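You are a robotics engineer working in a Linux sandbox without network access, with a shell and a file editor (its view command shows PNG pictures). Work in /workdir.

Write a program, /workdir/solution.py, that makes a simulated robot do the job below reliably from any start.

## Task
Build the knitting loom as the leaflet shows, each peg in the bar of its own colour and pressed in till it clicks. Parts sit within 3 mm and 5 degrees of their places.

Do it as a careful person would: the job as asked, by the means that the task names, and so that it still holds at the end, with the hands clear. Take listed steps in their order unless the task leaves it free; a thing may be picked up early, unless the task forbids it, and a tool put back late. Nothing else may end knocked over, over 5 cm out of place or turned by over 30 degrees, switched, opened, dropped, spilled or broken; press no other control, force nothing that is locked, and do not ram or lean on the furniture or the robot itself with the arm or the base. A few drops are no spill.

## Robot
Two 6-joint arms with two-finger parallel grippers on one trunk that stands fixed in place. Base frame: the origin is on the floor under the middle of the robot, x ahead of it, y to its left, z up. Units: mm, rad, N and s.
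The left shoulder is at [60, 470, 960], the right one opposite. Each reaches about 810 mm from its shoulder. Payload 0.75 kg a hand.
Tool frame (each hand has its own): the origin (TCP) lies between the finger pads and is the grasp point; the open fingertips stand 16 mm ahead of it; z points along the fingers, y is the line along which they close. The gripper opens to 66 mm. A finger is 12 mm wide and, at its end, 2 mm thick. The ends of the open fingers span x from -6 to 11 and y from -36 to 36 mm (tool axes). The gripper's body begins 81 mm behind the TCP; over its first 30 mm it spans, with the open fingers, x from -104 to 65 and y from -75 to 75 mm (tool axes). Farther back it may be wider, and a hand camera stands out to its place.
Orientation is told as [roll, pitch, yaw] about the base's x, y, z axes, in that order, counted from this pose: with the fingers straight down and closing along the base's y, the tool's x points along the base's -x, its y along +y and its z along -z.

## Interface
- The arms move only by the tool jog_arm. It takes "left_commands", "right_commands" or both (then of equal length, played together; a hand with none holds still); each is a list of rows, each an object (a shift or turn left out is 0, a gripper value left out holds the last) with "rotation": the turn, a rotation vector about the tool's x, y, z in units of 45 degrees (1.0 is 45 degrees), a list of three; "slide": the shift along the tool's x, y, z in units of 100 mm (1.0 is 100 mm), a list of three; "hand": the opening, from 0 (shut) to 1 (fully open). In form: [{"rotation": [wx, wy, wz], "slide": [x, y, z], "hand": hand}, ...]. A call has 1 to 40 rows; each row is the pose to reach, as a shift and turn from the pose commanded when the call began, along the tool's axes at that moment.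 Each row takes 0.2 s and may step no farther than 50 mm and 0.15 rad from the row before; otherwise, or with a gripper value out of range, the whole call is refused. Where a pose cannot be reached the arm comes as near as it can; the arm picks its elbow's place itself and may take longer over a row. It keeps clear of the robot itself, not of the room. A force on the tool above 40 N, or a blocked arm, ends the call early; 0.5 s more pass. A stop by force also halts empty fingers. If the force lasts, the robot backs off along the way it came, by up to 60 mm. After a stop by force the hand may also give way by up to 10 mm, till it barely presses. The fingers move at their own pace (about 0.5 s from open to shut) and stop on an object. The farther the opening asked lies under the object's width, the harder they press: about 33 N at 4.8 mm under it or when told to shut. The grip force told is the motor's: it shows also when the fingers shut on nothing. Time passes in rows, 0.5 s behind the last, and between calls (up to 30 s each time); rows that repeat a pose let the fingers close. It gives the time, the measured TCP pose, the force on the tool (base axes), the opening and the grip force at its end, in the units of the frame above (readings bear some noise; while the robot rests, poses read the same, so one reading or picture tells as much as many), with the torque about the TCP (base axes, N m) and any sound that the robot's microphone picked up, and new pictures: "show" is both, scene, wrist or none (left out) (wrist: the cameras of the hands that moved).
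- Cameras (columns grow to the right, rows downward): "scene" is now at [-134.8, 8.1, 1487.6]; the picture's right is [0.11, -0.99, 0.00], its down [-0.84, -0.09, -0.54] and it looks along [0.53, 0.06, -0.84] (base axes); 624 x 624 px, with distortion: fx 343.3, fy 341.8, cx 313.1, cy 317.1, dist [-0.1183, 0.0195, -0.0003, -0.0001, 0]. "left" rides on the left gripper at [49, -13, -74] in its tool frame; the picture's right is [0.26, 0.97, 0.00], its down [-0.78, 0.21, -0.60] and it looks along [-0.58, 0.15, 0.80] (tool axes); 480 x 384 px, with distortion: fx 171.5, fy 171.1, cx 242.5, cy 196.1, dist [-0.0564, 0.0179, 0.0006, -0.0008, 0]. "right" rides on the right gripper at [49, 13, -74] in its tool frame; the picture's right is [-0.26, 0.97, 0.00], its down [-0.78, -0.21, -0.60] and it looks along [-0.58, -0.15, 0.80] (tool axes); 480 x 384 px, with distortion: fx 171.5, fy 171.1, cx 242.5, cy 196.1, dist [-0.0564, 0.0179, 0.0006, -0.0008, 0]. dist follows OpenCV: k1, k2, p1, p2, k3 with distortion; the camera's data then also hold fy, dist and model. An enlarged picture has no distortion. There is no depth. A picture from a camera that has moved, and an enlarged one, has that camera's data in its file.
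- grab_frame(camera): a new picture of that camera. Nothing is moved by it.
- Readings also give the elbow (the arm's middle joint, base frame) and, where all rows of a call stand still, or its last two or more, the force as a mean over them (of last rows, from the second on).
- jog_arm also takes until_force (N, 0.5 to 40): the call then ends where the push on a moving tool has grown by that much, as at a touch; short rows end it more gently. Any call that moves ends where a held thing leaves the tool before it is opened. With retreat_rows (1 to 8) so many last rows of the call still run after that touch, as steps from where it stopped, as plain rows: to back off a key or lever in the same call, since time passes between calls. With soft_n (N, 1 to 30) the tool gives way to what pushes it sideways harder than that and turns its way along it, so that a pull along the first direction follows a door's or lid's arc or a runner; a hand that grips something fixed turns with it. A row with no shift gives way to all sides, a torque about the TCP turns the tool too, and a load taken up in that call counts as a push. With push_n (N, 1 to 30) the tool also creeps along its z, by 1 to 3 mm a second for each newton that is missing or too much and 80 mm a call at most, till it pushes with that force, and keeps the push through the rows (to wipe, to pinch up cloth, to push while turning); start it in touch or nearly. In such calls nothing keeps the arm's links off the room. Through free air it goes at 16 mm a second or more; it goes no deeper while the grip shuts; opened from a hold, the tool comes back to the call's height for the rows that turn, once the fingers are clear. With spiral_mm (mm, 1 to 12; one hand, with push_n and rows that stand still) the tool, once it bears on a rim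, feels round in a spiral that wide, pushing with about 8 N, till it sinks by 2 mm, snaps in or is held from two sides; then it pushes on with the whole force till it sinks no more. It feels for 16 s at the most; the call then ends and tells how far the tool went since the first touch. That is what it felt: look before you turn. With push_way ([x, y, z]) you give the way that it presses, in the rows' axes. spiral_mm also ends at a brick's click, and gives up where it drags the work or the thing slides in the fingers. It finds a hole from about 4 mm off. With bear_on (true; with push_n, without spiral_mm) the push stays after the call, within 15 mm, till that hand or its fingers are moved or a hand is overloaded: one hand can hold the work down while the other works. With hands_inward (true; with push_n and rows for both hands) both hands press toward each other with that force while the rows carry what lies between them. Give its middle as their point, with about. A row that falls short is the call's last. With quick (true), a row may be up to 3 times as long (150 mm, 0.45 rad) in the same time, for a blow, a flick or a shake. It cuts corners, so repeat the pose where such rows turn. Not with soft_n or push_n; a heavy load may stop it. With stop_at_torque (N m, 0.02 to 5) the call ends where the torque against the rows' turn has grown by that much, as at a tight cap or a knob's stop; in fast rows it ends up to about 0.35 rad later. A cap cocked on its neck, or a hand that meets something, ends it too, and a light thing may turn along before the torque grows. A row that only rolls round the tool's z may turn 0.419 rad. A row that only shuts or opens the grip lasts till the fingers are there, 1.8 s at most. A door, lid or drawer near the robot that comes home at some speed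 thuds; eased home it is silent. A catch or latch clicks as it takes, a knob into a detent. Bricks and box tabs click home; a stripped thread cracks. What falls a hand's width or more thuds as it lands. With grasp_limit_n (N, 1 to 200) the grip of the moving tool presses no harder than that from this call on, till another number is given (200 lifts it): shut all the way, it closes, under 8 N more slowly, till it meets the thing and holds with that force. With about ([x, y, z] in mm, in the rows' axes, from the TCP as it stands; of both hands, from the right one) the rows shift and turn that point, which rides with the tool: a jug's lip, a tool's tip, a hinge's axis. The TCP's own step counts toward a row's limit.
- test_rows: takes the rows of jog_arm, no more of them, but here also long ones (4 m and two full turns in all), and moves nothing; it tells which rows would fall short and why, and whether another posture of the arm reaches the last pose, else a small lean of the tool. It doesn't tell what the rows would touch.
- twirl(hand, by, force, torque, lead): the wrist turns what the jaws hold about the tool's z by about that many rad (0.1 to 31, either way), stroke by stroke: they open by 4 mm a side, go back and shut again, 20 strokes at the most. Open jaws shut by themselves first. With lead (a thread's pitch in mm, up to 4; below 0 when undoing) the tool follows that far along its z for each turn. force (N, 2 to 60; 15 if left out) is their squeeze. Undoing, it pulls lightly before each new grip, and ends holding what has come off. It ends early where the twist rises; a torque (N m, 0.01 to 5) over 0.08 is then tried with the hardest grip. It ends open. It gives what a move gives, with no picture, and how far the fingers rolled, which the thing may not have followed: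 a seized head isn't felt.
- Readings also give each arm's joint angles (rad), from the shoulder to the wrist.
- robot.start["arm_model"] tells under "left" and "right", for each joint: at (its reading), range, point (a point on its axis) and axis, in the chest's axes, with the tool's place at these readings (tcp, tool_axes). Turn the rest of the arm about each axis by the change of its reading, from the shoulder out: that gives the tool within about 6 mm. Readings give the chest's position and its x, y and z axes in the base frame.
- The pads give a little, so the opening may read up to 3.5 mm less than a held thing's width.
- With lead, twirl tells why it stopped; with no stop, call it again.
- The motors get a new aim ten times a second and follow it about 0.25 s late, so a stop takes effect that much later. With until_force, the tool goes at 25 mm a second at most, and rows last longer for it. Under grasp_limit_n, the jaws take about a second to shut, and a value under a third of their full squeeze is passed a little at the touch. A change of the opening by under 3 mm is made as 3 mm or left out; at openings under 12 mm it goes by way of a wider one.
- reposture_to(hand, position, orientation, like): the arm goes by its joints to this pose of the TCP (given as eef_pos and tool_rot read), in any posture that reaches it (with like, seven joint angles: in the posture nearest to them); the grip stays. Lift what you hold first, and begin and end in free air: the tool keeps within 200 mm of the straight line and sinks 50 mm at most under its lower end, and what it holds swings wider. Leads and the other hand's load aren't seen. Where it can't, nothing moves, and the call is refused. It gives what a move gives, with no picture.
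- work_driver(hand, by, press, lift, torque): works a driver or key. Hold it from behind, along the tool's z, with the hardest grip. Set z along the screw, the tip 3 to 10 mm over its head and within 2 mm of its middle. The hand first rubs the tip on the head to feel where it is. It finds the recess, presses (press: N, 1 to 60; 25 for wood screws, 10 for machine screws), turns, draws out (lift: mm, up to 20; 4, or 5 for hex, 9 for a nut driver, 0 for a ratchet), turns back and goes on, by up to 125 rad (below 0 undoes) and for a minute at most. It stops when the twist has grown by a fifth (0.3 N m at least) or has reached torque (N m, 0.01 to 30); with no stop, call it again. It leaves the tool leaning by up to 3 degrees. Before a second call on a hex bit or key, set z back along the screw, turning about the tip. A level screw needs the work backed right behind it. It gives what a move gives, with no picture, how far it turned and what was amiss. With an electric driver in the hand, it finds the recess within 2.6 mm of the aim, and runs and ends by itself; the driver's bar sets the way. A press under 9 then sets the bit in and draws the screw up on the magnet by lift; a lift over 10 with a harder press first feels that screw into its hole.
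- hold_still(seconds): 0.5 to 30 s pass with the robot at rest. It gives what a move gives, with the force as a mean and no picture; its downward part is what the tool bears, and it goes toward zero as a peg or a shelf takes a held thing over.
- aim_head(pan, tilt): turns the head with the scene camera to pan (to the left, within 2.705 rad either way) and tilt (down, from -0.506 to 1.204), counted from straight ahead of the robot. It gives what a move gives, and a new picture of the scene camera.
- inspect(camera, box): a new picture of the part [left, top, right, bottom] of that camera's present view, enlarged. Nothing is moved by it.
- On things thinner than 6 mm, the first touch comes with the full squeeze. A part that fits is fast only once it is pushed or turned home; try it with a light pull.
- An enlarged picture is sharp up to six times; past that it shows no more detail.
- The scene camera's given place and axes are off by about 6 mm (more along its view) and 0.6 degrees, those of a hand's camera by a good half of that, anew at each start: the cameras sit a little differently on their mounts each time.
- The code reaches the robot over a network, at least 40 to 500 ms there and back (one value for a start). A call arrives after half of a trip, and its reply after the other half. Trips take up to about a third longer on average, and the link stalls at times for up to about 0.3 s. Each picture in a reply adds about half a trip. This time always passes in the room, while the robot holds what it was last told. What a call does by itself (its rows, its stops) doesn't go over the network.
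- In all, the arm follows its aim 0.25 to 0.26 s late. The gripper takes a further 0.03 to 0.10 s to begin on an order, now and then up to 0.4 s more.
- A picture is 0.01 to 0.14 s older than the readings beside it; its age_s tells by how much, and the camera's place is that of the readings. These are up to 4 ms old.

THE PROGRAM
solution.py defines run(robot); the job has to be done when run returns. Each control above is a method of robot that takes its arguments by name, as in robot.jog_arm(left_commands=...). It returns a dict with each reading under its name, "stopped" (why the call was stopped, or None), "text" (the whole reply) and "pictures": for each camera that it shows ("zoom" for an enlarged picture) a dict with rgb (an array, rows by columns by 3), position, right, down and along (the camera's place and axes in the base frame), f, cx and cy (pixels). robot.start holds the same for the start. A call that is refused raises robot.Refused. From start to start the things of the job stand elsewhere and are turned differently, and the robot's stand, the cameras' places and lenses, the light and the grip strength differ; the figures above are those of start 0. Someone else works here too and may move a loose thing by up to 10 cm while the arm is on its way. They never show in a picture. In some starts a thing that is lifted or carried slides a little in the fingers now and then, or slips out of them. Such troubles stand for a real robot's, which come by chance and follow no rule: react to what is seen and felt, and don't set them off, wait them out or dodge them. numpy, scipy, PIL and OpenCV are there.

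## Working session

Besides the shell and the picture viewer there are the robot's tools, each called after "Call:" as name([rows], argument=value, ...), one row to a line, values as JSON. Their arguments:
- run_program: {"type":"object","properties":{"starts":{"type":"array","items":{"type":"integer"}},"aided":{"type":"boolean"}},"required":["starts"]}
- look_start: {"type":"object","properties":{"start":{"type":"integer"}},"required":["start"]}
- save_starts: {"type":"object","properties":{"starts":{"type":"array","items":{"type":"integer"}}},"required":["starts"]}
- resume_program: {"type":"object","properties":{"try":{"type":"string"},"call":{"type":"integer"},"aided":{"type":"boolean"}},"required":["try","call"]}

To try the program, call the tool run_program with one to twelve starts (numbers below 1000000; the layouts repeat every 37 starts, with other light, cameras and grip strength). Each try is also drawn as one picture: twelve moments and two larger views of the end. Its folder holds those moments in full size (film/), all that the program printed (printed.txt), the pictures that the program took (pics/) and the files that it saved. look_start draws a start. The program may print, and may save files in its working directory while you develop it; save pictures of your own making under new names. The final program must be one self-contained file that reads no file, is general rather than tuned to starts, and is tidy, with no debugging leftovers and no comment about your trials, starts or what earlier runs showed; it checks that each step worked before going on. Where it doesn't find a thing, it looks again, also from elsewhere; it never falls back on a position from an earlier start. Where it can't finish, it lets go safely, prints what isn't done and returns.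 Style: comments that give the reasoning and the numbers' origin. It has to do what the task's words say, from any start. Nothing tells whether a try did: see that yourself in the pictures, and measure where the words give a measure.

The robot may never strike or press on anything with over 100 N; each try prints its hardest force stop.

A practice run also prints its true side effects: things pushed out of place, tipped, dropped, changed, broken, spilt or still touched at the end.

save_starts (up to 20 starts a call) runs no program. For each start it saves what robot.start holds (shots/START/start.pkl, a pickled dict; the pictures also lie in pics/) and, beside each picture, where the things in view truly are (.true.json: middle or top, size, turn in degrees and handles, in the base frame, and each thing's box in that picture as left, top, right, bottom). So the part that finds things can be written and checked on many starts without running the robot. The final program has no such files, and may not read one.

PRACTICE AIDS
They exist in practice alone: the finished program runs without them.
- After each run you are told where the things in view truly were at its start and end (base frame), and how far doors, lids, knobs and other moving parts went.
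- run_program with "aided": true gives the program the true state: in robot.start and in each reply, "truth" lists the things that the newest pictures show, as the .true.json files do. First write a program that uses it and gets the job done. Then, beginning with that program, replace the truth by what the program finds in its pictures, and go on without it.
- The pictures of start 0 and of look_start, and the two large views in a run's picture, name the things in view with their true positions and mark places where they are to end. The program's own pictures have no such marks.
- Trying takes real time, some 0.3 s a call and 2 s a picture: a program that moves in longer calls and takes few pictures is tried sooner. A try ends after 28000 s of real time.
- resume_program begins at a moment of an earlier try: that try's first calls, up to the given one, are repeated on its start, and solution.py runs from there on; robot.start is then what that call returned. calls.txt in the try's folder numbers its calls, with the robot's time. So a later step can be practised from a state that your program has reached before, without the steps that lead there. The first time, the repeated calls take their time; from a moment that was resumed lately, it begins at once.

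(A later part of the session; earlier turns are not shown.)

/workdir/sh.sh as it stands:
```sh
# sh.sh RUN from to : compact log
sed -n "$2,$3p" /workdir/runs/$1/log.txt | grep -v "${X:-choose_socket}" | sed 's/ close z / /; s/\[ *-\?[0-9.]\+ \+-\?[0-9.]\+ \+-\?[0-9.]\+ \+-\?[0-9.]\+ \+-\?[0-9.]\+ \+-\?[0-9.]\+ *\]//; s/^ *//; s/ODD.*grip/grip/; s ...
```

View /workdir/runs/052_start423/film.png

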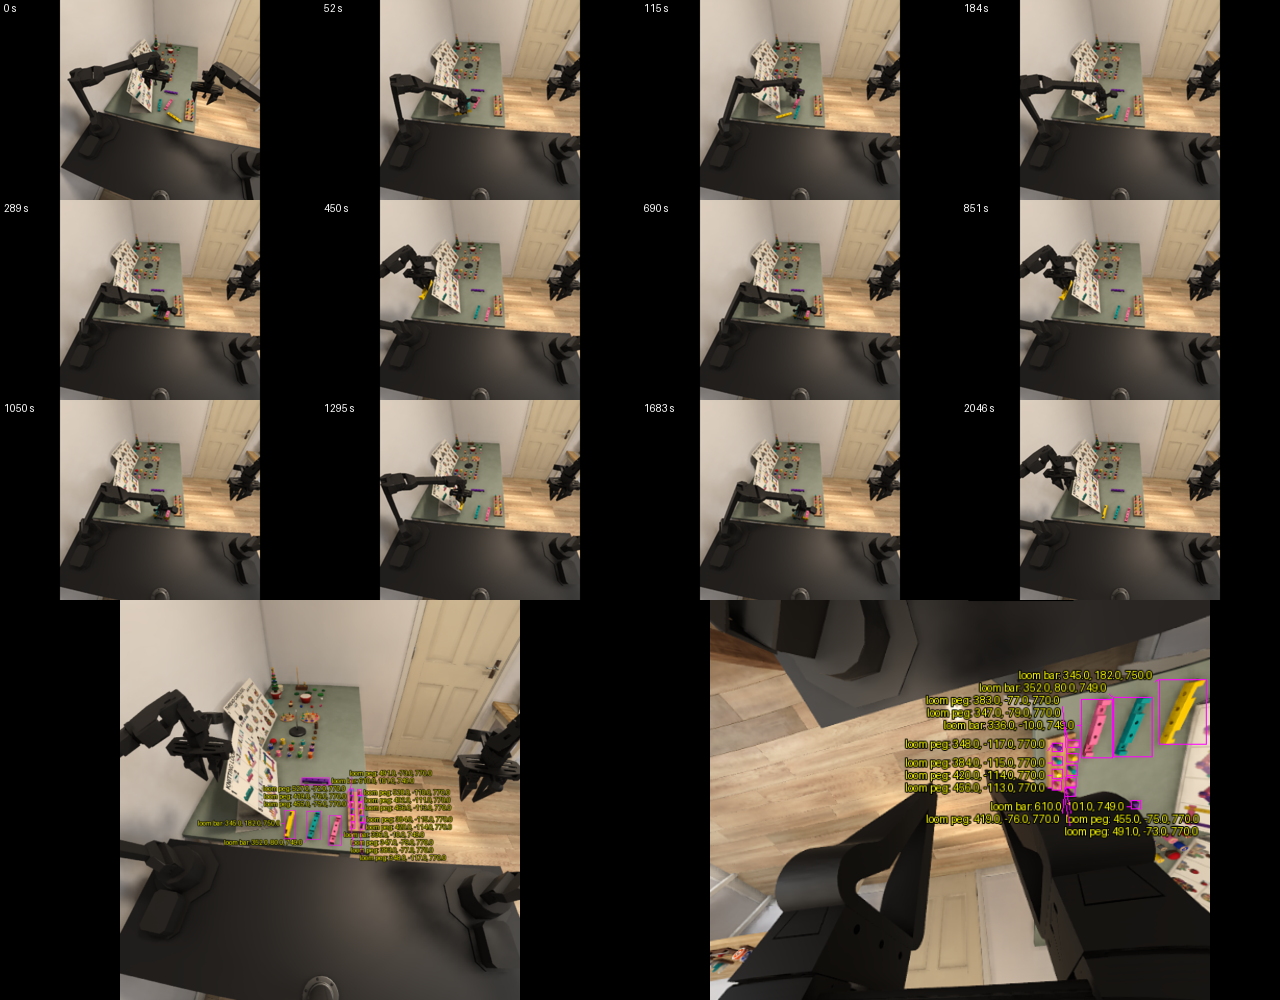

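```bash
cd /workdir && cat src/f_plan.py; sed -n 40,200p src/b_shapes.py
```

```text
# ---------------------------------------------------------------- planning
# The leaflet, seen from above: teal and pink lie 90 mm apart, and with teal on the left
# (+y), yellow crosses them at the near end and purple at the far one.

HALF = SPAN / 2
PLACES = {TEAL: shift(0, HALF, 0), PINK: shift(0, -HALF, 0),
          YELLOW: pose(turn(UP * np.pi / 2), (-HALF, 0, 0)),
          PURPLE: pose(turn(UP * np.pi / 2), (HALF, 0, 0))}
# Its panels 4 to 6, as (the peg's colour, the bar on top there, x, y).
PEG_PANELS = (
    [(colour, bar, x, y) for colour, y in ((PINK, -HALF), (TEAL, HALF))
     for bar, x in ((YELLOW, -HALF), (PURPLE, HALF))],
    [(colour, colour, x, y) for colour, y in ((PINK, -HALF), (TEAL, HALF)) for x in HOLES[1:3]],
    [(colour, colour, x, y) for colour, x in ((PURPLE, HALF), (YELLOW, -HALF)) for y in HOLES[1:3]])
NOTCHES = np.array([(-HALF, 0, BAR_HEIGHT / 2), (HALF, 0, BAR_HEIGHT / 2)])
BAR_OPENING = 32.0                          # 6 mm beside a bar
PEG_OPENING, PEG_RELEASE = 21.0, 17.5       # 4 and 2 mm beside a peg's head
FINGERS_AT_BAR = FingerShape(BAR_OPENING).surface()
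FINGERS_AT_PEG = FingerShape(PEG_OPENING).surface()
FINGERS_AT_HOLE = np.vstack([FingerShape(opening).surface() for opening in (8.6, PEG_RELEASE)])
FINGERS_SHUT = FingerShape(BAR_WIDTH).surface()
# What a bar takes up of the table: alone, and with the open fingers at its middle.
OUTLINE = np.array(list(product(np.linspace(-66, 66, 9), (-10, 10), [9])))
FOOTPRINT = np.r_[OUTLINE, list(product((-8, 8), (-22, 22), [9]))]
LOOM_FOOTPRINT = np.vstack([apply(place, FOOTPRINT) for place in PLACES.values()])


def crowding(room):
    """Cost of passing this close to something; the hand arrives within about 1.5 mm."""
    return (max(4.0 - room, 0) / 1.2) ** 2


def effort(bench, hand, tool, part, fingers=FINGERS_AT_PEG):
    """Cost of a pose of the tool at a part. The fingertips may come close to the table."""
    return hand.strain(tool) + crowding(bench.room(apply(tool, fingers) + 3 * UP, [part]))


def beyond(poses, hand, radius, scale):
    """Cost of lying farther than radius from the hand's shoulder."""
    reach = np.linalg.norm(poses[:, :2, 3] - hand.arm.shoulder[:2], axis=1)
    return (np.maximum(reach - radius, 0) / scale) ** 2


def spots(bench, footprint, yaws):
    """Poses on a grid at which the footprint lies well on the bare table and clear of the
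    rack, with its points for each."""
    poses = np.array([flat(x, y, yaw) for x in range(280, 640, 12) for y in range(-80, 320, 12)
                      for yaw in yaws])
    points = np.einsum("nij,kj->nki", poses[:, :3, :3], footprint) + poses[:, None, :3, 3]
    fine = (bench.room_on_table(points).min(1) > 18) & (bench.rack.distance(points).min(1) > 22)
    fine &= poses[:, 1, 3] < bench.left
    if not fine.any():
        raise Trouble("no free place on the table")
    return poses[fine], points[fine]


def choose_site(bench):
    """Where to build: near the shoulder of the arm that reaches the rack, and square to it,
    as the fingers then pass between the pegs. Bars that lie there must be moved first."""
    poses, points = spots(bench, LOOM_FOOTPRINT, np.arange(-4, 5) * 0.15)
    hand = min(bench.hands, key=lambda hand: max(
        np.linalg.norm(peg.middle - hand.arm.shoulder) for peg in bench.pegs))
    askew = heading(poses[:, :3, 0].T) - heading((poses[:, :3, 3] - hand.arm.shoulder).T)
    cost = beyond(poses, hand, 540, 45) + beyond(poses, bench.hands[0], 500, 30)
    cost += (wrap(askew, np.pi / 2) / 0.4) ** 2
    cost += (np.maximum(40 - bench.room_on_table(points).min(1), 0) / 25) ** 2
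    for i, colour in enumerate(PLACES):
        if i:
            cost += bench.bars[colour].distance(points[:, :i * len(FOOTPRINT)]).min(1) < 12
    return poses[cost.argmin()]


def bar_landing(bench, hand, bar, grasp, place):
    """A bar is the same from both ends: (cost, the half turn or none) for laying it down."""
    def cost(flip):
        turned = wrap(heading((place @ flip)[:3, 0]) - heading(bar.T[:3, 0]))
        room = bench.room(apply(place @ flip @ grasp, FINGERS_AT_BAR), [bar])
        return hand.strain(place @ flip @ grasp) + (turned / 1.2) ** 2 + crowding(room + 1)
    return min(((cost(flip), flip) for flip in (np.eye(4), HALF_TURN)), key=lambda option: option[0])


def choose_aside(bench, hand, site):
    """A free place for the held bar: close by, off the other bars' places and easy to reach again."""
    bar, grasp = hand.held, inverse(hand.grip)
    poses, points = spots(bench, FOOTPRINT, heading(bar.T[:3, 0]) + np.arange(-7, 7) * np.pi / 7)
    places = [site @ place for colour, place in PLACES.items() if colour != bar.colour]
    others = [other for other in bench.bars.values() if other is not bar]
    others += [Part(bar.shape, place) for place in places]
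    room = np.min([other.distance(points).min(1) for other in others], 0)
    needed = np.vstack([apply(place, FOOTPRINT) for place in places]) - poses[:, None, :3, 3]
    in_the_way = bar.shape.distance(np.einsum("nji,nkj->nki", poses[:, :3, :3], needed)).min(1) < 14
    cost = (np.maximum(22 - room, 0) / 4) ** 2 + 100 * (in_the_way | (room < 6))
    cost += np.linalg.norm(poses[:, :3, 3] - bar.middle, axis=1) / 100
    cost += abs(wrap(heading(poses[:, :3, 0].T) - heading(bar.T[:3, 0])))
    cost += np.min([beyond(poses, one, 530, 25) for one in bench.hands], 0)
    best = np.inf, None
    for i in cost.argsort():
        tool = poses[i] @ grasp
        if cost[i] < best[0] and cost[i] + hand.strain(tool) < best[0]:
            best = min(best, (cost[i] + effort(bench, hand, tool, bar, FINGERS_AT_BAR), i))
    if best[1] is None:
        raise Trouble(f"no free place for the {bar.name}")
    return poses[best[1]]


def bar_grasp(yaw, pitch, roll, along, fingers):
    """The tool in a bar's frame, the fingers astride it and their tips 4 mm above the table."""
    R = turn(UP * yaw) @ turn([roll, 0, 0]) @ tool_turn(0, pitch)
    T = pose(R, (along, 0, 0) - R @ (PAD + (6 * pitch, 0, 0)))
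    return shift((4 - apply(T, fingers)[:, 2].min()) * UP) @ T


def choose_bar_grasp(bench, bar, place):
    """(hand, grasp, opening, is it square). From straight above where the arm reaches, else
    leaning along the bar. A bar that is too far for that is pinched askew, which swings it
    towards the arm; such a grip serves only to fetch it nearer."""
    best = np.inf, None
    for skew, opening in product((0, -0.3, 0.3, -0.55, 0.55, -0.8, 0.8),
                                 (BAR_OPENING, 27, FULL_OPENING, 46)):
        fingers = FingerShape(opening).surface()
        for roll, pitch, along, hand, way in product(
                (0, -0.1, 0.1), (0, 0.15, 0.3, 0.45, 0.58, 0.7, 0.85), (0, -12, 12, -27, 27),
                bench.hands if opening > 26 + 35 * abs(skew) else [], (0, np.pi)):
            square = not (skew or roll or abs(along) > 12 or pitch > 0.5)
            cost = (pitch / 0.3) ** 2 + (skew / 0.45) ** 2 + (roll / 0.1) ** 2 + (along / 20) ** 2
            cost += 5 * (not square) + 4 * (pitch > 0.7) + bench.whim()
            if not square or place is None:
                cost += 10 * (hand.side == "right")     # on its side the rack fills the table
            if cost < best[0]:
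                grasp = bar_grasp(way + skew, pitch, roll, along, fingers)
                cost += hand.strain(bar.T @ grasp)
            if cost < best[0]:
                swung = shift(along, 0, 0) @ pose(turn(UP * skew)) @ shift(-along, 0, 0)
                shut = np.r_[apply(swung, OUTLINE), apply(grasp, FINGERS_SHUT)]
                cost += crowding(min(bench.room(apply(bar.T @ grasp, fingers)),
                                     bench.room(apply(bar.T, shut), [bar])) + 1)
                if square and place is not None:
                    cost += bar_landing(bench, hand, bar, grasp, place)[0]
            if cost < best[0]:
                best = cost, (hand, grasp, opening, square)
    if best[1] is None:
        raise Trouble(f"the {bar.name} is out of reach")
    return best[1]


def peg_grasp(at, yaw, tilt):
    """The tool at a peg that stands with its tip at this point. The pads take the shaft
    just under the head, and the tilt lets the camera see the pin."""
    R = tool_turn(yaw, tilt)
    return pose(R, at + 35.5 * UP - R @ (4.0, 0.0, 6.0))


def choose_yaw(bench, hand, tool_at, at, peg, fingers):
    """(cost, yaw) for the pose tool_at(yaw) at a peg's place: room for the fingers, a free
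    view of the place, and as nearly in the arm's own plane as that allows."""
    best, ahead = (np.inf, None), heading(at - hand.arm.shoulder)
    near = [other for other in bench.pegs if other is not peg and np.linalg.norm(other.T[:3, 3] - at) < 80]
    for off in sorted(np.arange(-15, 16) * 0.09, key=abs):
        T = tool_at(ahead + off)
        cost = (off / 0.45) ** 2 + hand.strain(T) + bench.whim()
        if cost < best[0]:
            eye, points = (T @ hand.camera)[:3, 3], at + np.outer((15, 20, 25), UP)
            cost += 0.3 * sum(hidden_by(other, eye, points).sum() for other in near)
            cost += crowding(bench.room(apply(T, fingers), [peg]))
            best = min(best, (cost, ahead + off))
    return best


def choose_peg(bench, pegs, hole, busy):
    """(hand, peg, (yaw, tilt)) for filling a hole. The tilt taken at the rack stays at the
    hole, and the hand that is at work is preferred."""
    best = np.inf, None, None, None
    for hand, tilt in product(bench.hands, (0.55, 0.45, 0.65, 0.35, 0.72)):
        there = ((tilt - 0.52) / 0.15) ** 2 + 1.5 * (hand is not busy) + bench.whim()
        if there < best[0]:
            there += choose_yaw(bench, hand, lambda yaw: peg_grasp(hole, yaw, tilt), hole, None,
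                                FINGERS_AT_HOLE)[0]
        for peg in pegs:
            if there < best[0]:
                at = peg.T[:3, 3]
                cost, yaw = choose_yaw(bench, hand, lambda yaw: peg_grasp(at, yaw, tilt), at, peg,
                                       FINGERS_AT_PEG)
                if there + cost < best[0]:
                    best = there + cost, hand, peg, (yaw, tilt)
    if best[1] is None:
        raise Trouble("no peg of the right colour within reach")
    return best[1:]


def by_ends(grip):
    return abs(grip[1, 2]) > 0.9


def tilt_of(grip):
    """The tool's tilt at which a peg that is held so stands upright."""
    return np.inf if by_ends(grip) else np.arctan2(-grip[0, 2], -grip[2, 2])


def over_hole(grip, hole, yaw):
    """The tool when a peg that is held so stands with its tip at this point."""
    R = tool_turn(yaw, tilt_of(grip))
    R = turn(np.cross(R @ grip[:3, 2], UP)) @ R
    return pose(R, hole - R @ grip[:3, 3])


def choose_approach(bench, hand, grip, hole, peg):
    """(cost, yaw). Outside these tilts the camera does not see both the pin and the hole."""
    if not 0.1 < tilt_of(grip) < 1.1:
        return np.inf, None
    return choose_yaw(bench, hand, lambda yaw: over_hole(grip, hole, yaw), hole, peg, FINGERS_AT_HOLE)


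# ---------------------------------------------------------------- planning for a fallen peg

def pinch(yaw, pitch, along, aside):
    """The tool in a lying peg's frame, its fingertips 1 mm above the table."""
    tips = FINGERS_AT_PEG[FINGERS_AT_PEG[:, 2] > 0]
    return inverse(LYING) @ shift(0, aside, -3) @ bar_grasp(yaw, pitch, 0, along, tips)


# Leaning 0.62 rad over the head, the gripper's body clears the table by 20 mm, and again by
# 35 mm when it has stood the peg up. Any other pinch serves only to lay the peg down handier.
STANDING_UP = 0.0, -0.62, 12, 0


def choose_socket(bench, hand, grip, hole, peg):
    """(cost, slot). Held at an awkward angle, a peg may go more easily into a free slot of
    the rack, to be taken anew, than into its hole; for the hole itself the slot is None."""
    return min(((choose_approach(bench, hand, grip, at, peg)[0], slot) for at, slot in [(hole, None)]
                + [((bench.rack.T @ slot)[:3, 3], slot) for slot in bench.free(bench.rack)]),
               key=lambda option: option[0])


def standing_up_costs(bench, hole, peg):
    return {hand: choose_socket(bench, hand, inverse(pinch(*STANDING_UP)), hole, peg)[0]
            for hand in bench.hands}


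def choose_pinch(bench, peg, hole):
    """(hand, grasp, opening) for a lying or leaning peg. Pinched askew, it turns square to
    the pads. One that has rolled against something is taken by its ends, near the pads' edge."""
    then, best = standing_up_costs(bench, hole, peg), (60.0, None, None, None)
    ways = [(skew, PEG_OPENING + 18 * abs(skew), [(12, 0), (2, 0)]) for skew in (0, -0.35, 0.35, -0.7, 0.7)]
    for skew, opening, places in ways + [(np.pi / 2, PEG_LENGTH + 10, [(0, 3), (0, -3)])]:
        fingers = FingerShape(opening).surface()
        for hand, way, pitch, place in product(
                bench.hands, (0.0, np.pi), (-1.0, -0.62, -0.3, 0, 0.3, 0.6), places):
            direct = (way, max(pitch, -0.62), *place) == STANDING_UP and then[hand] < 12
            cost = (skew / 0.4) ** 2 + (then[hand] if direct else 12 + (2 * pitch) ** 4) + bench.whim()
            if cost < best[0]:
                grasp = pinch(way + skew, pitch, *place)
                cost += effort(bench, hand, peg.T @ grasp, peg, fingers)
            if cost < best[0]:
                best = cost, hand, grasp, opening
    if best[1] is None:
        raise Trouble(f"the {peg.name} is out of reach")
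    return best[1:]


def choose_peg_aside(bench, hand, hole):
    """Where to let go of the held peg, with the fingers 3 mm clear of the table, so that a
    hand can stand it up from there."""
    peg, grasp = hand.held, pinch(*STANDING_UP)
    lift = shift(max(3 - apply(LYING @ inverse(hand.grip), FINGERS_AT_PEG)[:, 2].min(), 0) * UP)
    poses, points = spots(bench, FOOTPRINT * 0.4, np.arange(16) * np.pi / 8)
    room = np.min([part.distance(points).min(1) for part in bench.standing()], 0)
    poses = poses[(room > 22) & (bench.room_on_table(points).min(1) > 30)]      # it may roll
    then, best = standing_up_costs(bench, hole, peg), (35.0, None)
    for T, taker in product(bench.dice.permutation(poses)[:3000] @ LYING, bench.hands):
        # Taking it counts threefold, or it would only be laid aside once more.
        laying, taking = lift @ T @ inverse(hand.grip), T @ grasp
        if 3 * (then[taker] + taker.strain(taking)) + hand.strain(laying) < best[0]:
            cost = 3 * (then[taker] + effort(bench, taker, taking, peg)) + effort(bench, hand, laying, peg)
            best = min(best, (cost, T), key=lambda option: option[0])
    if best[1] is None:
        raise Trouble(f"no way to stand the {peg.name} up")
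    return lift @ best[1]
        corners = np.array([(x, 0, z) for x, z in profile], float)
        following = np.roll(corners, -1, 0)
        self.centre = (corners.min(0) + corners.max(0)) / 2
        self.radius = np.hypot(np.linalg.norm(corners - self.centre, axis=1).max(), half)
        across = np.array([0.0, 1.0, 0.0])
        normals = np.cross(across, unit(following - corners))
        normals *= np.sign(np.cross(following, corners)[:, 1].sum())    # point them outward
        creases = []                # start, end and the normals of the two faces
        for i, (a, b) in enumerate(zip(corners, following)):
            creases += [(a + s * half * across, b + s * half * across, normals[i], s * across)
                        for s in (-1, 1)]
            if dot(normals[i - 1], b - a) < 0:
                creases.append((a - half * across, a + half * across, normals[i - 1], normals[i]))
        rows = []
        for a, b, first, second in creases:
            count = int(max(1, np.linalg.norm(b - a) // spacing))
            rows += [np.r_[a + (b - a) * (j + 0.5) / count, unit(b - a), first, second]
                     for j in range(count)]
        self.creases = np.array(rows)
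        ring = [np.array([np.cos(a), np.sin(a), 0]) for a in np.arange(20) * np.pi / 10]
        self.rims = np.array([np.r_[hole + 4.15 * u, np.cross(UP, u), -u, 1]
                              for hole in holes for u in ring]).reshape(-1, 10)

    def blocks_sight(self, eye, points):
        faces = np.r_[np.eye(3), -np.eye(3)]
        return np.any([passes_through(faces, np.r_[high, -low] - 0.15, eye, points)
                       for low, high in self.blocks], 0)

    def outline(self, eye):
        point, tangent, first, second = np.split(self.creases, 4, 1)
        facing = np.array([dot(unit(eye - point), normal) for normal in (first, second)])
        # A face seen at under 4 degrees mirrors the table, and its far edge is lost.
        edge = (facing.min(0) <= 0) & (facing.max(0) > 0.07)
        return np.r_[np.c_[point, tangent, first + second, 0 * point[:, 0]][edge], self.rims]

    def distance(self, points):
        return np.min([signed_distance(np.maximum(low - points, points - high))
                       for low, high in self.blocks], 0)


def bar_shape(colour):
    """Teal and pink lie with their notches up, yellow and purple with them down."""
    end, top, floor, half, chamfer = BAR_LENGTH / 2, BAR_HEIGHT, BAR_HEIGHT / 2, 10.5, 1.0
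    profile = [(-end, 0), (end, 0), (end, top)]
    for x in (SPAN / 2, -SPAN / 2):
        profile += [(x + half + chamfer, top), (x + half, top - chamfer), (x + half, floor),
                    (x - half, floor), (x - half, top - chamfer), (x - half - chamfer, top)]
    profile.append((-end, top))
    inner, outer = SPAN / 2 - half - chamfer / 2, SPAN / 2 + half + chamfer / 2
    blocks = [(-end, end, 0, floor), (-end, -outer, 0, top), (-inner, inner, 0, top),
              (outer, end, 0, top)]
    holes = [np.array([x, 0, top]) for x in HOLES]
    if colour in (YELLOW, PURPLE):
        profile = [(x, top - z) for x, z in profile]
        blocks = [(x0, x1, top - z1, top - z0) for x0, x1, z0, z1 in blocks]
    else:
        holes[0][2] = holes[3][2] = floor
    return Prism(colour, profile, BAR_WIDTH, blocks, holes)


def rack_shape():
    end, top = RACK_LENGTH / 2, RACK_HEIGHT
    return Prism(WOOD, [(-end, 0), (end, 0), (end, top), (-end, top)], RACK_WIDTH,
                 [(-end, end, 0, top)], [apply(slot, PIN * UP) for slot in SLOTS], 3.0)


class PegShape:
    """Pin, collar, shaft and head, as (height, radius) turned about z."""
    PROFILE = np.array([(0, 2.4), (1.6, 3.7), (PIN, 3.7), (PIN, 5.9), (16.6, 5.9), (17.5, 4.9),
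                        (40, 4.9), (42.2, 6.5), (45, 6.5), (PEG_LENGTH, 4.1)])
    colour, centre, radius = UNKNOWN, UP * PEG_LENGTH / 2, PEG_LENGTH / 2 + 1

    def __init__(self):
        cones = np.c_[self.PROFILE[:-1], self.PROFILE[1:]]
        self.cones = cones[cones[:, 2] > cones[:, 0]]

    def blocks_sight(self, eye, points):
        z0, r0, z1, r1 = self.cones.T
        ray, slope = points - eye, (r1 - r0) / (z1 - z0)
        rise = np.where(abs(ray[:, 2:]) < 1e-9, 1e-9, ray[:, 2:])
        ends = (z0 + 0.02 - eye[2]) / rise, (z1 - 0.02 - eye[2]) / rise
        low, high = np.maximum(np.minimum(*ends), 0), np.minimum(np.maximum(*ends), 1)
        # Along a ray, distance from the axis squared less radius squared is a parabola.
        start, growth = r0 - 0.1 + slope * (eye[2] - z0), slope * rise
        a = dot(ray[:, :2], ray[:, :2])[:, None] - growth ** 2
        b = (ray[:, :2] @ eye[:2])[:, None] - start * growth
        c = eye[:2] @ eye[:2] - start ** 2
        vertex = np.clip(-b / np.where(abs(a) < 1e-9, 1e-9, a), low, high)
        least = np.min([a * t * t + 2 * b * t + c for t in (low, high, vertex)], 0)
        return ((low < high) & (least < 0)).any(1)

    def outline(self, eye):
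        angles = np.arange(36) * np.pi / 18
        out = np.c_[np.cos(angles), np.sin(angles), 0 * angles]
        steps = unit(np.diff(np.r_[[(0, 0)], self.PROFILE, [(PEG_LENGTH, 0)]], axis=0))
        normals = out * steps[:, :1, None] - UP * steps[:, 1:, None]
        point = out * self.PROFILE[:, 1:, None] + UP * self.PROFILE[:, :1, None]
        edge = (dot(eye - point, normals[:-1]) > 0) != (dot(eye - point, normals[1:]) > 0)
        rows = [np.concatenate([point, np.broadcast_to(np.cross(UP, out), point.shape),
                                normals[:-1] + normals[1:]], 2)[edge]]
        for z0, r0, z1, r1 in self.cones:
            grazing = (r0 + (r1 - r0) / (z1 - z0) * (eye[2] - z0)) / max(np.hypot(*eye[:2]), 1e-6)
            if abs(grazing) < 1:
                count = int(np.ceil((z1 - z0) / 0.8))
                t = (np.arange(count)[:, None] + 0.5) / count
                for angle in heading(eye) + np.arccos(grazing) * np.array([-1, 1]):
                    u = np.array([np.cos(angle), np.sin(angle), 0])
                    line = u * (r1 - r0) + UP * (z1 - z0)
                    rows.append(np.c_[u * r0 + UP * z0 + line * t, 0 * t + unit(line), 0 * t + u])
        rows = np.vstack(rows)
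        return np.c_[rows, np.zeros(len(rows))]

    def distance(self, points):
        """Signed, to a cylinder as wide as the head."""
        return signed_distance(np.stack([np.hypot(points[..., 0], points[..., 1]) - 6.5,
                                         abs(points[..., 2] - PEG_LENGTH / 2) - PEG_LENGTH / 2], -1))


def peg_at(middle, axis):
    """A peg's pose from its middle and the way to its head; x points down, as in LYING."""
    across = unit(np.cross(UP + (1e-3, 0, 0), axis))
    return from_axes([np.cross(across, axis), across, axis], middle - axis * PEG_LENGTH / 2)


class FingerShape:
    """The two wedge-shaped fingers in the tool's frame, at a given opening."""
    colour, centre, radius = DARK, np.zeros(3), 150.0
    TIP, BACK, FRONT, THICK = 16.0, -1.8, 7.6, 3.4      # the tip's z, its x from-to, its y
    BACK_SLOPE, FRONT_SLOPE, INNER_SLOPE, OUTER_SLOPE = 0.37, 0.21, 0.11, 0.41

    def __init__(self, opening):
        self.half = opening / 2

    def section(self, s):
        """x from-to and outer y of a finger, s behind its tip."""
        return (self.BACK - self.BACK_SLOPE * s, self.FRONT + self.FRONT_SLOPE * s,
                self.half + self.THICK + self.OUTER_SLOPE * s)

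    def blocks_sight(self, eye, points):
        wedge = np.array([(0, 0, 1), (0, -1, 0), (-1, 0, self.BACK_SLOPE),
                          (1, 0, self.FRONT_SLOPE), (0, 1, self.OUTER_SLOPE)])
        back, front, outer = self.section(self.TIP)
        root = np.r_[np.eye(3), -np.eye(3)]     # the bulge where a finger is mounted
        solids = ((wedge, np.array([self.TIP, -self.half, -back, front, outer]) - 0.2),
                  (root, np.array([29, self.half + 31, -43, 35, -self.half - 3, 90])))
        return np.any([passes_through(faces * (1, s, 1), limits, eye, points)
                       for faces, limits in solids for s in (-1, 1)], 0)

    def surface(self):
        """Points on the fingers, the camera and the gripper's body, to test for room."""
        points = []
        for s in np.arange(0, 81, 4):
            back, front, outer = self.section(s)
            inner = self.half + self.INNER_SLOPE * s
            points += [(x, sign * y, self.TIP - s) for x in np.linspace(back, front, 4)
                       for y in np.linspace(inner, outer, 4) for sign in (-1, 1)]
        points += [(x, y, -81) for x in np.linspace(-104, 65, 15) for y in np.linspace(-75, 75, 13)]
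        points += [(-104, y, z) for y in np.linspace(-75, 75, 13) for z in (-93, -105, -117, -129)]
        return np.array(points + [(x, y, -70) for x in (40, 50, 60) for y in range(-30, 31, 10)])

    def outline(self, eye):
```

```bash
cd /workdir && cat src/d_hand.py; sed -n 200,260p src/b_shapes.py; cat resume.sh; cat drops.py
```

```text
# ---------------------------------------------------------------- one arm

FULL_OPENING = 66.0
JOINTS = [0, 1, 3, 4, 5, 6]         # the arm is told as seven joints; the third is fixed
STIFFNESS = np.array([60.0, 260.0, 380.0, 11.0, 180.0, 10.0])    # N m / rad, from pressing
WRIST = (0.0, 0.0, -200.0)          # the wrist's middle in the tool's frame
UPPER_ARM, FOREARM = 306.0, 300.0
BODY, TRUNK = (-10, 0, -100), 275   # the robot keeps this point of the gripper beyond x = 262
USUAL_LAG = np.r_[-7 * UP, 0, 0, 0]
STRETCH = 592.0                     # shoulder to wrist, at the most; the elbow is straight at 606


class Trouble(Exception):
    """A step did not go as it should."""


class Arm:
    """The arm's kinematics, from the model that the robot gives."""

    def __init__(self, start, side):
        model = start["arm_model"][side]
        chest = from_axes(start["chest axes"], start["chest position"])
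        self.zero = np.array(model["at"])[JOINTS]
        self.points = apply(chest, np.array(model["point"])[JOINTS])
        self.axes = unit(np.array(model["axis"])[JOINTS]) @ chest[:3, :3].T
        self.tool = chest @ from_axes(model["tool_axes"], model["tcp"])
        self.shoulder = self.points[1]

    def forward(self, angles):
        """The tool's pose and its Jacobian."""
        T, points, axes = np.eye(4), [], []
        for point, axis, angle in zip(self.points, self.axes, angles - self.zero):
            points.append(apply(T, point))
            axes.append(T[:3, :3] @ axis)
            R = turn(axis * angle)
            T = T @ pose(R, point - R @ point)
        T = T @ self.tool
        return T, np.c_[np.cross(axes, T[:3, 3] - points), axes].T

    def solve(self, T, angles):
        """Joint angles for a pose, near the given ones."""
        scale = np.repeat([1.0, 200.0], 3)
        for _ in range(40):
            reached, J = self.forward(angles)
            miss, J = difference(T, reached) * scale, J * scale[:, None]
            if np.linalg.norm(miss) < 0.01:
                break
            step = np.linalg.solve(J.T @ J + 0.5 * np.eye(6), J.T @ miss)
            angles = angles + step * min(1, 0.3 / abs(step).max())
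        return angles

    def strain(self, T):
        """How awkward a pose is. With the elbow or the wrist nearly straight, small errors
        swing the joints widely; the tool's roll ends 3 rad from straight ahead."""
        line = apply(T, WRIST) - self.shoulder
        span, out, roll = np.linalg.norm(line), unit(line * (1, 1, 0)), abs(self.roll(T))
        if span > STRETCH or roll > 2.6 or apply(T, BODY)[0] < TRUNK:
            return np.inf
        upper = np.arcsin(line[2] / span) + np.arccos(
            (UPPER_ARM ** 2 + span ** 2 - FOREARM ** 2) / (2 * UPPER_ARM * span))
        elbow = self.shoulder + UPPER_ARM * (out * np.cos(upper) + UP * np.sin(upper))
        forearm = unit(apply(T, WRIST) - elbow)
        # The shoulder's range ends at 0.155 rad, and a wrist that bends upward flips over.
        if upper < 0.17 or T[:3, 2] @ np.cross(np.cross(UP, out), forearm) < -0.05:
            return np.inf
        bend = np.arccos(T[:3, 2] @ forearm)
        # On the left, the upper arm reaches over the leaflet: it is 265 mm high, and with
        # its near corner 240 mm from the shoulder the arm clears it by 10 mm at 0.3 rad.
        too_low = (0.3 - upper) * (elbow[1] > 280)
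        excess = (span - 515) / 35, (0.45 - bend) / 0.15, (roll - 1.9) / 0.2, too_low / 0.012
        return (np.maximum(excess, 0) ** 2).sum()

    def roll(self, T):
        """The tool's heading, counted from the arm's own."""
        return wrap(heading(np.cross(T[:3, 1], UP)) - heading(T[:3, 3] - self.shoulder))

    def drawn_in(self, T):
        """The pose, shifted towards the shoulder as far as is needed to reach it."""
        line = apply(T, WRIST) - self.shoulder
        excess = np.hypot(*line[:2]) - np.sqrt(max(STRETCH ** 2 - line[2] ** 2, 0))
        return shift(-max(excess, 0) * unit(line * (1, 1, 0))) @ T


class Hand:
    """Keeps three poses of the tool apart: the command, the reading and the true one."""

    def __init__(self, robot, side):
        self.robot, self.side, self.arm = robot, side, Arm(robot.start, side)
        self.note(robot.start)
        self.command, self.order = self.reading.copy(), FULL_OPENING
        self.error = np.zeros(6)    # from the reading to the true pose, found in pictures
        self.lag = USUAL_LAG        # from the reading to the command, after coming down
        self.wide = View(robot.start["pictures"][side])
        self.told_camera = inverse(self.reading) @ self.wide.T
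        self.camera, self.gain = self.told_camera.copy(), np.ones(3)
        self.slack = 0.04           # the shoulder's lag going down less that going up
        self.calibrated, self.located = False, False    # are camera and error known?
        self.held, self.grip = None, None       # a part, and its pose in the tool's frame
        self.taken_at = None                    # pose, error and lag when it was taken

    @property
    def pose(self):
        return nudged(self.reading, self.error)

    def note(self, reply):
        roll, pitch, yaw = reply[self.side + "_tool_rot"]
        self.reading = pose(turn([0, 0, yaw]) @ turn([0, pitch, 0]) @ turn([roll, 0, 0])
                            @ FINGERS_DOWN, reply[self.side + "_eef_pos"])
        self.angles = np.array(reply[self.side + "_joint angles"])[JOINTS]
        self.force = np.array(reply[self.side + "_contact_force"])
        self.opening = reply[self.side + "_width"]

    def fingers(self):
        return Part(FingerShape(self.opening), self.pose)

    def look(self, points=None):
        """A picture of the hand's camera; with points, enlarged to just hold them."""
        if points is None:
            reply, name = self.robot.grab_frame(camera=self.side), self.side
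        else:
            self.wide.T = self.pose @ self.camera
            box = box_around(self.wide, points)
            reply, name = self.robot.inspect(camera=self.side, box=box), "zoom"
        view = View(reply["pictures"][name], self.gain)
        self.reading = view.T @ inverse(self.told_camera)   # steadier than the pose told
        view.T = self.pose @ self.camera
        return view

    def find_camera(self, view):
        """The camera sits up to 15 mm off its told place, mostly along its view, and a degree
        askew. The black fingertips show where it is; None if they do not show."""
        view = copy(view)
        view.T = self.told_camera
        view.image = 2 * np.minimum(view.image.max(2, keepdims=True), 110).repeat(3, 2)     # black or not
        tries = [Part(FingerShape(self.opening), shift(depth * view.T[:3, 2])) for depth in (0, 8, -8)]
        for fingers in tries:
            fit(view, [fingers], [Freedom([fingers], np.repeat([5, 0.012], 3))], (16, 12, 8, 4, 3, 2))
        fingers = max(tries, key=support)
        return inverse(fingers.T) @ view.T if support(fingers) > 0.7 else None

    def send(self, commands, opening=None, speed=30.0, may_stop=False):
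        """Plays straight lines through the commands, speed mm a row; gives what was heard."""
        self.order = self.order if opening is None else opening
        poses, last, heard = [], self.command, ""
        for command in commands:
            change = difference(command, last)
            count = int(max(np.linalg.norm(change[:3]) / speed, np.linalg.norm(change[3:]) / 0.12)) + 1
            poses += [nudged(last, change * (i + 1) / count) for i in range(count)]
            last = command
        for first in range(0, len(poses), 40):
            rows, back = [], inverse(self.command)
            for T in poses[first:first + 40]:
                rows.append({"slide": ((back @ T)[:3, 3] / 100).tolist(),
                             "rotation": (turn_vector(back @ T).round(7) / (np.pi / 4)).tolist(),
                             "hand": self.order / FULL_OPENING})
            reply = self.robot.jog_arm(**{self.side + "_commands": rows})
            self.note(reply)
            heard += str(reply.get("heard", ""))
            # A stop resets the command to where the hand is; so does, untold, a pose out of reach.
            # Sag and friction alone leave the hand up to 50 mm behind.
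            trail = difference(T, self.reading)
            short = not may_stop and (np.linalg.norm(trail[:3]) > 60 or np.linalg.norm(trail[3:]) > 0.25)
            self.command = T
            if reply["stopped"] or short:
                self.command = self.reading
                if may_stop:
                    break
                raise Trouble(reply["stopped"] or "the arm falls short")
        if self.held and self.opening < 4:
            raise Trouble("the fingers are empty")
        return heard

    def rest_at(self, position):
        """Rows count from the robot's last command, of which we can lose track. This move is
        given in the base frame, so after it the command is known again."""
        reply = self.robot.reposture_to(hand=self.side, position=position.tolist(), orientation=[0, 0, 0],
                                        like=np.insert(self.angles, 2, 0).tolist())
        self.note(reply)
        self.command = self.reading if reply["stopped"] else pose(FINGERS_DOWN, position)

    def set_opening(self, opening):
        self.send([self.command] * 4, opening)

    def command_for(self, T):
        return nudged(nudged(T, -self.error), self.lag)

    def strain(self, T):
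        return self.arm.strain(self.command_for(T))

    def with_joints(self, command, *change):
        """The command with the aims of its first joints changed."""
        change = np.pad(change, (0, 6 - len(change)))
        return self.arm.forward(self.arm.solve(command, self.angles) + change)[0]

    def shoulder_lag(self):
        return (self.arm.solve(self.command, self.angles) - self.arm.solve(self.reading, self.angles))[1]

    def travel(self, *poses, opening=None):
        """Through free air. The aim lies higher by the shoulder's slack, so that the hand
        never sags under these poses, and a wide turn goes by way of straight ahead."""
        commands, last = [], self.command
        for T in poses:
            command = self.command_for(T)
            reach = (command[:3, 3] - self.arm.shoulder) * (1, 1, 0)
            command = self.arm.drawn_in(shift(self.slack * np.linalg.norm(reach) * UP) @ command)
            if abs(self.arm.roll(command) - self.arm.roll(last)) > 2.0:
                middle = (command[:3, 3] + last[:3, 3]) / 2
                commands.append(self.arm.drawn_in(
                    pose(tool_turn(heading(middle - self.arm.shoulder), 0.2), middle)))
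            commands.append(command)
            last = command
        self.send(commands, opening)

    def come_down_to(self, T):
        """Friction leaves each joint trailing its aim. Backing each of the big ones off by
        more than its slack first (some 45 mm up and 8 aside) makes that lag repeat to about
        0.5 mm. The last leg slopes inward, which keeps a nearly straight elbow bending."""
        command = self.command_for(T)
        leg = 12 * UP + 4 * unit((command[:3, 3] - self.arm.shoulder) * (1, 1, 0))
        top = shift(leg) @ command
        away = apply(self.with_joints(top, 0.014, -self.slack - 0.02, -0.035), WRIST) - apply(top, WRIST)
        way = [shift(share * away) @ top for share in (1, 1, 1, 0.7, 0.45, 0.25, 0.1, 0)]
        way += [shift(share * leg) @ command for share in (0.65, 0.3, 0)]
        if self.pose[2, 3] < T[2, 3] + 6:
            way.insert(0, shift(8 * UP) @ self.with_joints(self.command, 0, -self.slack))
        self.send(way, speed=25.0)

    def learn_lag(self, share):
        """After a picture: the pose told with it differs by 1 or 2 mm from that of a move."""
        self.lag = self.lag + share * (difference(self.command, self.reading) - self.lag)
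        if self.lag[2] < -16:       # friction explains 11 mm at the most
            raise Trouble("something holds the hand up")

    def lower(self, distance, aside=(0, 0)):
        return self.send([shift(*aside, -distance) @ self.command], speed=3.0)

    def rise(self, height):
        """Straight up. The shoulder's slack is taken up first: while it sticks, the wrist
        alone would follow and drag the fingers several mm sideways."""
        going_down, taut = self.shoulder_lag(), self.with_joints(self.command, 0, -self.slack)
        self.send([taut] + [shift(z * UP) @ taut for z in (3, 7, 12, 18) if z < height]
                  + [self.arm.drawn_in(shift(height * UP) @ taut)], speed=20.0)
        self.slack += np.clip(going_down - self.shoulder_lag() - self.slack, -0.01, 0.01) / 2

    def press(self, command, force, point):
        """Presses straight down at point: each joint's aim is set ahead by its share of the
        load. Merely aiming lower would push outward just as hard."""
        load = np.r_[-force * UP, np.cross(point - self.pose[:3, 3], -force * UP)]
        loaded = self.with_joints(command, *(load @ self.arm.forward(self.angles)[1] / 1000 / STIFFNESS))
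        return self.send([loaded] * 3, speed=4.0, may_stop=True)


def box_around(view, points, margin=8):
    """A box of the picture's own shape around these points, enlarging six times at most."""
    pixels = np.clip(view.project(np.array(points)), 0, view.size)
    low, high = pixels.min(0) - margin, pixels.max(0) + margin
    size = view.size * np.clip(((high - low) / view.size).max(), 1 / 6, 1)
    corner = np.clip((low + high - size) / 2, 0, view.size - size)
    return np.r_[corner, corner + size].round().astype(int).tolist()


def about_pads(R):
    """A turn about the fingertips' pads, in the tool's frame."""
    return pose(R, PAD - R @ PAD)


    def outline(self, eye):
        (back, front, outer), (back2, front2, outer2) = self.section(0), self.section(20)
        inner, z = self.half, self.TIP
        lines = np.array([
            [(back, inner, z), (front, inner, z), (0, -1, 1)],
            [(back, inner, z), (back2, inner + 20 * self.INNER_SLOPE, z - 20), (0, -1, 0)],
            [(front, outer, z), (front2, outer2, z - 20), (1, 0, 1)]])
        return np.array([np.r_[a + (b - a) * t, unit(b - a), out, 0]
                         for a, b, out in np.r_[lines, lines * (1, -1, 1)]
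                         for t in np.linspace(0.12, 0.88, 12)])


class Part:
    """A shape at a pose, and the part that it stands in or is joined to."""

    def __init__(self, shape, T, host=None):
        self.shape, self.colour, self.T, self.host = shape, shape and shape.colour, T, host
        self.perched = False                    # has it fallen onto something else?
        self.tally = np.zeros((2, 2, 2))        # of the last fit; see support()

    @property
    def root(self):
        return self.host.root if self.host else self

    @property
    def middle(self):
        return apply(self.T, self.shape.centre)

    @property
    def name(self):
        kind = "peg" if isinstance(self.shape, PegShape) else "bar"
        return f"{NAMES[self.colour]} {kind}" if self.colour in NAMES else "rack"

    def distance(self, points):
        return self.shape.distance(apply(inverse(self.T), points))


# resume.sh RUN CALL : builds solution.py that goes on from the state saved at that call
cd /workdir; f=$(ls runs/$1*/st/$2.z); echo "RESUME=($2,'$(base64 -w0 $f)')" > /tmp/res.py; sh build.sh dbg.py hooks.py /tmp/res.py
_mo=Builder.move_over; CNT={'peg':0,'bar':0}; DROPS={}
def move_over(self,hand,goal,focus,opening=None):
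    if not DROPS:
        DROPS['rng']=r=np.random.default_rng(int(abs(sum(SPY[0].start['left_eef_pos']))*10)+SEED)
        DROPS['bar']=[r.integers(1,7)] if r.random()<BARP else []; DROPS['peg']=[r.integers(1,4),r.integers(5,8),r.integers(10,12)][:NPEG]; L('DROPS',DROPS['bar'],DROPS['peg'])
    if hand.held:
        kind='peg' if hand.held in self.bench.pegs else 'bar'; CNT[kind]+=1
        if CNT[kind] in DROPS[kind] and hand.located:
            f=float(np.clip(DROPS['rng'].uniform(-.1,1.1),0,1)); start,end=hand.pose,shift(45*UP)@goal
            safe=self.bench.height_over(start[:3,3],end[:3,3],90)+(45 if kind=='peg' else 25)+12
            mid=nudged(start,difference(end,start)*f)
            hand.travel(*[shift(max(safe-T[2,3],0)*UP)@T for T in(start,mid)]); L('DROP',hand.held.name,'f %.2f'%f,hand.pose[:3,3],'c',SPY[0].n)
            if kind=='peg' and DROPS['rng'].random()<.7: hand.send([hand.command@pose(turn(np.r_[DROPS['rng'].normal(0,.15,2),0]))])
            hand.set_opening(hand.opening+8); hand.set_opening(0)
    return _mo(self,hand,goal,focus,opening)
Builder.move_over=move_over
SEED,BARP,NPEG=1,0,3
_hl=Builder.holes_left
Builder.holes_left=lambda self,panels=PEG_PANELS:_hl(self,[p for p in panels if p is not PEG_PANELS[2]])
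```

```bash
cd /workdir && n=$(grep -n "PRINT" runs/052_start271/log.txt | head -2 | tail -1 | cut -d: -f1); W=150 sh sh.sh 052_start271 $((n-20)) $((n+10)); grep -h "seek_held" runs/05[12]_*/log.txt | grep -o " w[0-9.]*" | sort | uniq -c
```

```text
v032 c108 l wide w OK tealbarb 110:0.98 pinkbarb 142:0.95 grip [ 6.1 0.1 19.6] [ -9. 0. -57.]
v033 c110 l OK tealbarb 48:0.80 pinkbarb 141:0.89 grip [ 6.1 0.1 19.6] [ -9. 0. -57.]
miss 0.66 h6.0 a0.4 F[ 1. -2. 3.] w18.9 lag[ 1.9 -0.9 3.2] 
v034 c112 l OK tealbarb 40:0.91 pinkbarb 123:0.92 grip [ 6. 0.1 19.5] [ -9. 0. -57.]
miss 1.61 h0.7 a0.4 F[-2. 3. 7.] w18.9 lag[ 1.9 -0.9 3.2] 
v035 c115 l OK tealbarb 50:0.72 pinkbarb 119:0.97 grip [ 6.1 0.1 19.5] [ -9. 0. -57.]
miss 0.63 h5.1 a0.2 F[ 0. -2. 3.] w18.9 lag[ 2.1 -1.1 3.6] 
v036 c117 l OK tealbarb 44:0.91 pinkbarb 124:0.92 grip [ 6. 0.1 19.6] [ -9. 0. -57.]
miss 0.92 h0.3 a0.3 F[ 1. -1. 3.] w18.9 lag[ 2.1 -1.1 3.6] 
survey c119 t229
v037 c123 h wide z OK tealbarb 242:0.69 pinkbarb 139:0.96 yellowbb 238:0.90 purplebb 253:0.88 racka 1639:0.85 
v038 c124 h OK tealbarb 231:0.87 pinkbarb 129:0.74 yellowbb 193:0.93 purplebb 0:0.50 racka 401:0.83 
check_bars [1, 2] 3.23 0.42 229.86 242.92 
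pick_bar c124 t236 yellow bar
choose_bar_grasp left [-15. 0. 20.] z[ 0. 0. -1.] y[-0. -1. 0.] 32.0 True strain 4.6 
v039 c127 l wide w OK yellowbb 190:0.95 
v040 c129 l close w OK yellowbb 204:0.88 
miss 1.02 h19.9 a0.3 F[ 8. -8. -1.] w31.9 lag[ 4.1 -1.5 16.5] 
v041 c131 l close w OK yellowbb 193:0.92 
miss 2.45 h11.8 a0.8 F[-2. 0. 3.] w31.9 lag[ 4.1 -1.5 16.5] 
PRINT Looking again: the fingers do not get down round the yellow bar.
survey c131 t254
v042 c135 h wide z OK tealbarb 241:0.70 pinkbarb 140:0.93 yellowbb 238:0.90 purplebb 252:0.90 racka 1639:0.84 
v043 c136 h OK tealbarb 232:0.87 pinkbarb 130:0.75 yellowbb 193:0.93 purplebb 0:0.50 racka 402:0.83 
check_bars [1, 2] 3.13 0.43 229.85 242.89 
pick_bar c136 t265 yellow bar
choose_bar_grasp left [-9.49 0. 20.96] z[ 0.15 0. -0.99] y[0. 1. 0.] 27 True strain 4.1 
locate (4.2s)
v044 c141 l wide w OK yellowbb 185:0.93 
v045 c143 l close w OK yellowbb 201:0.98 
miss 0.53 h22.0 a0.2 F[ 3. -6. 1.] w26.9 lag[ 4.3 -1.4 11.2] 
      6  w16.8
     11  w17.1
      8  w18.7
     30  w18.8
     62  w18.9
     17  w19.0
      5  w19.1
     20  w19.2
      2  w19.3
      1  w19.4
      2  w8.7
```

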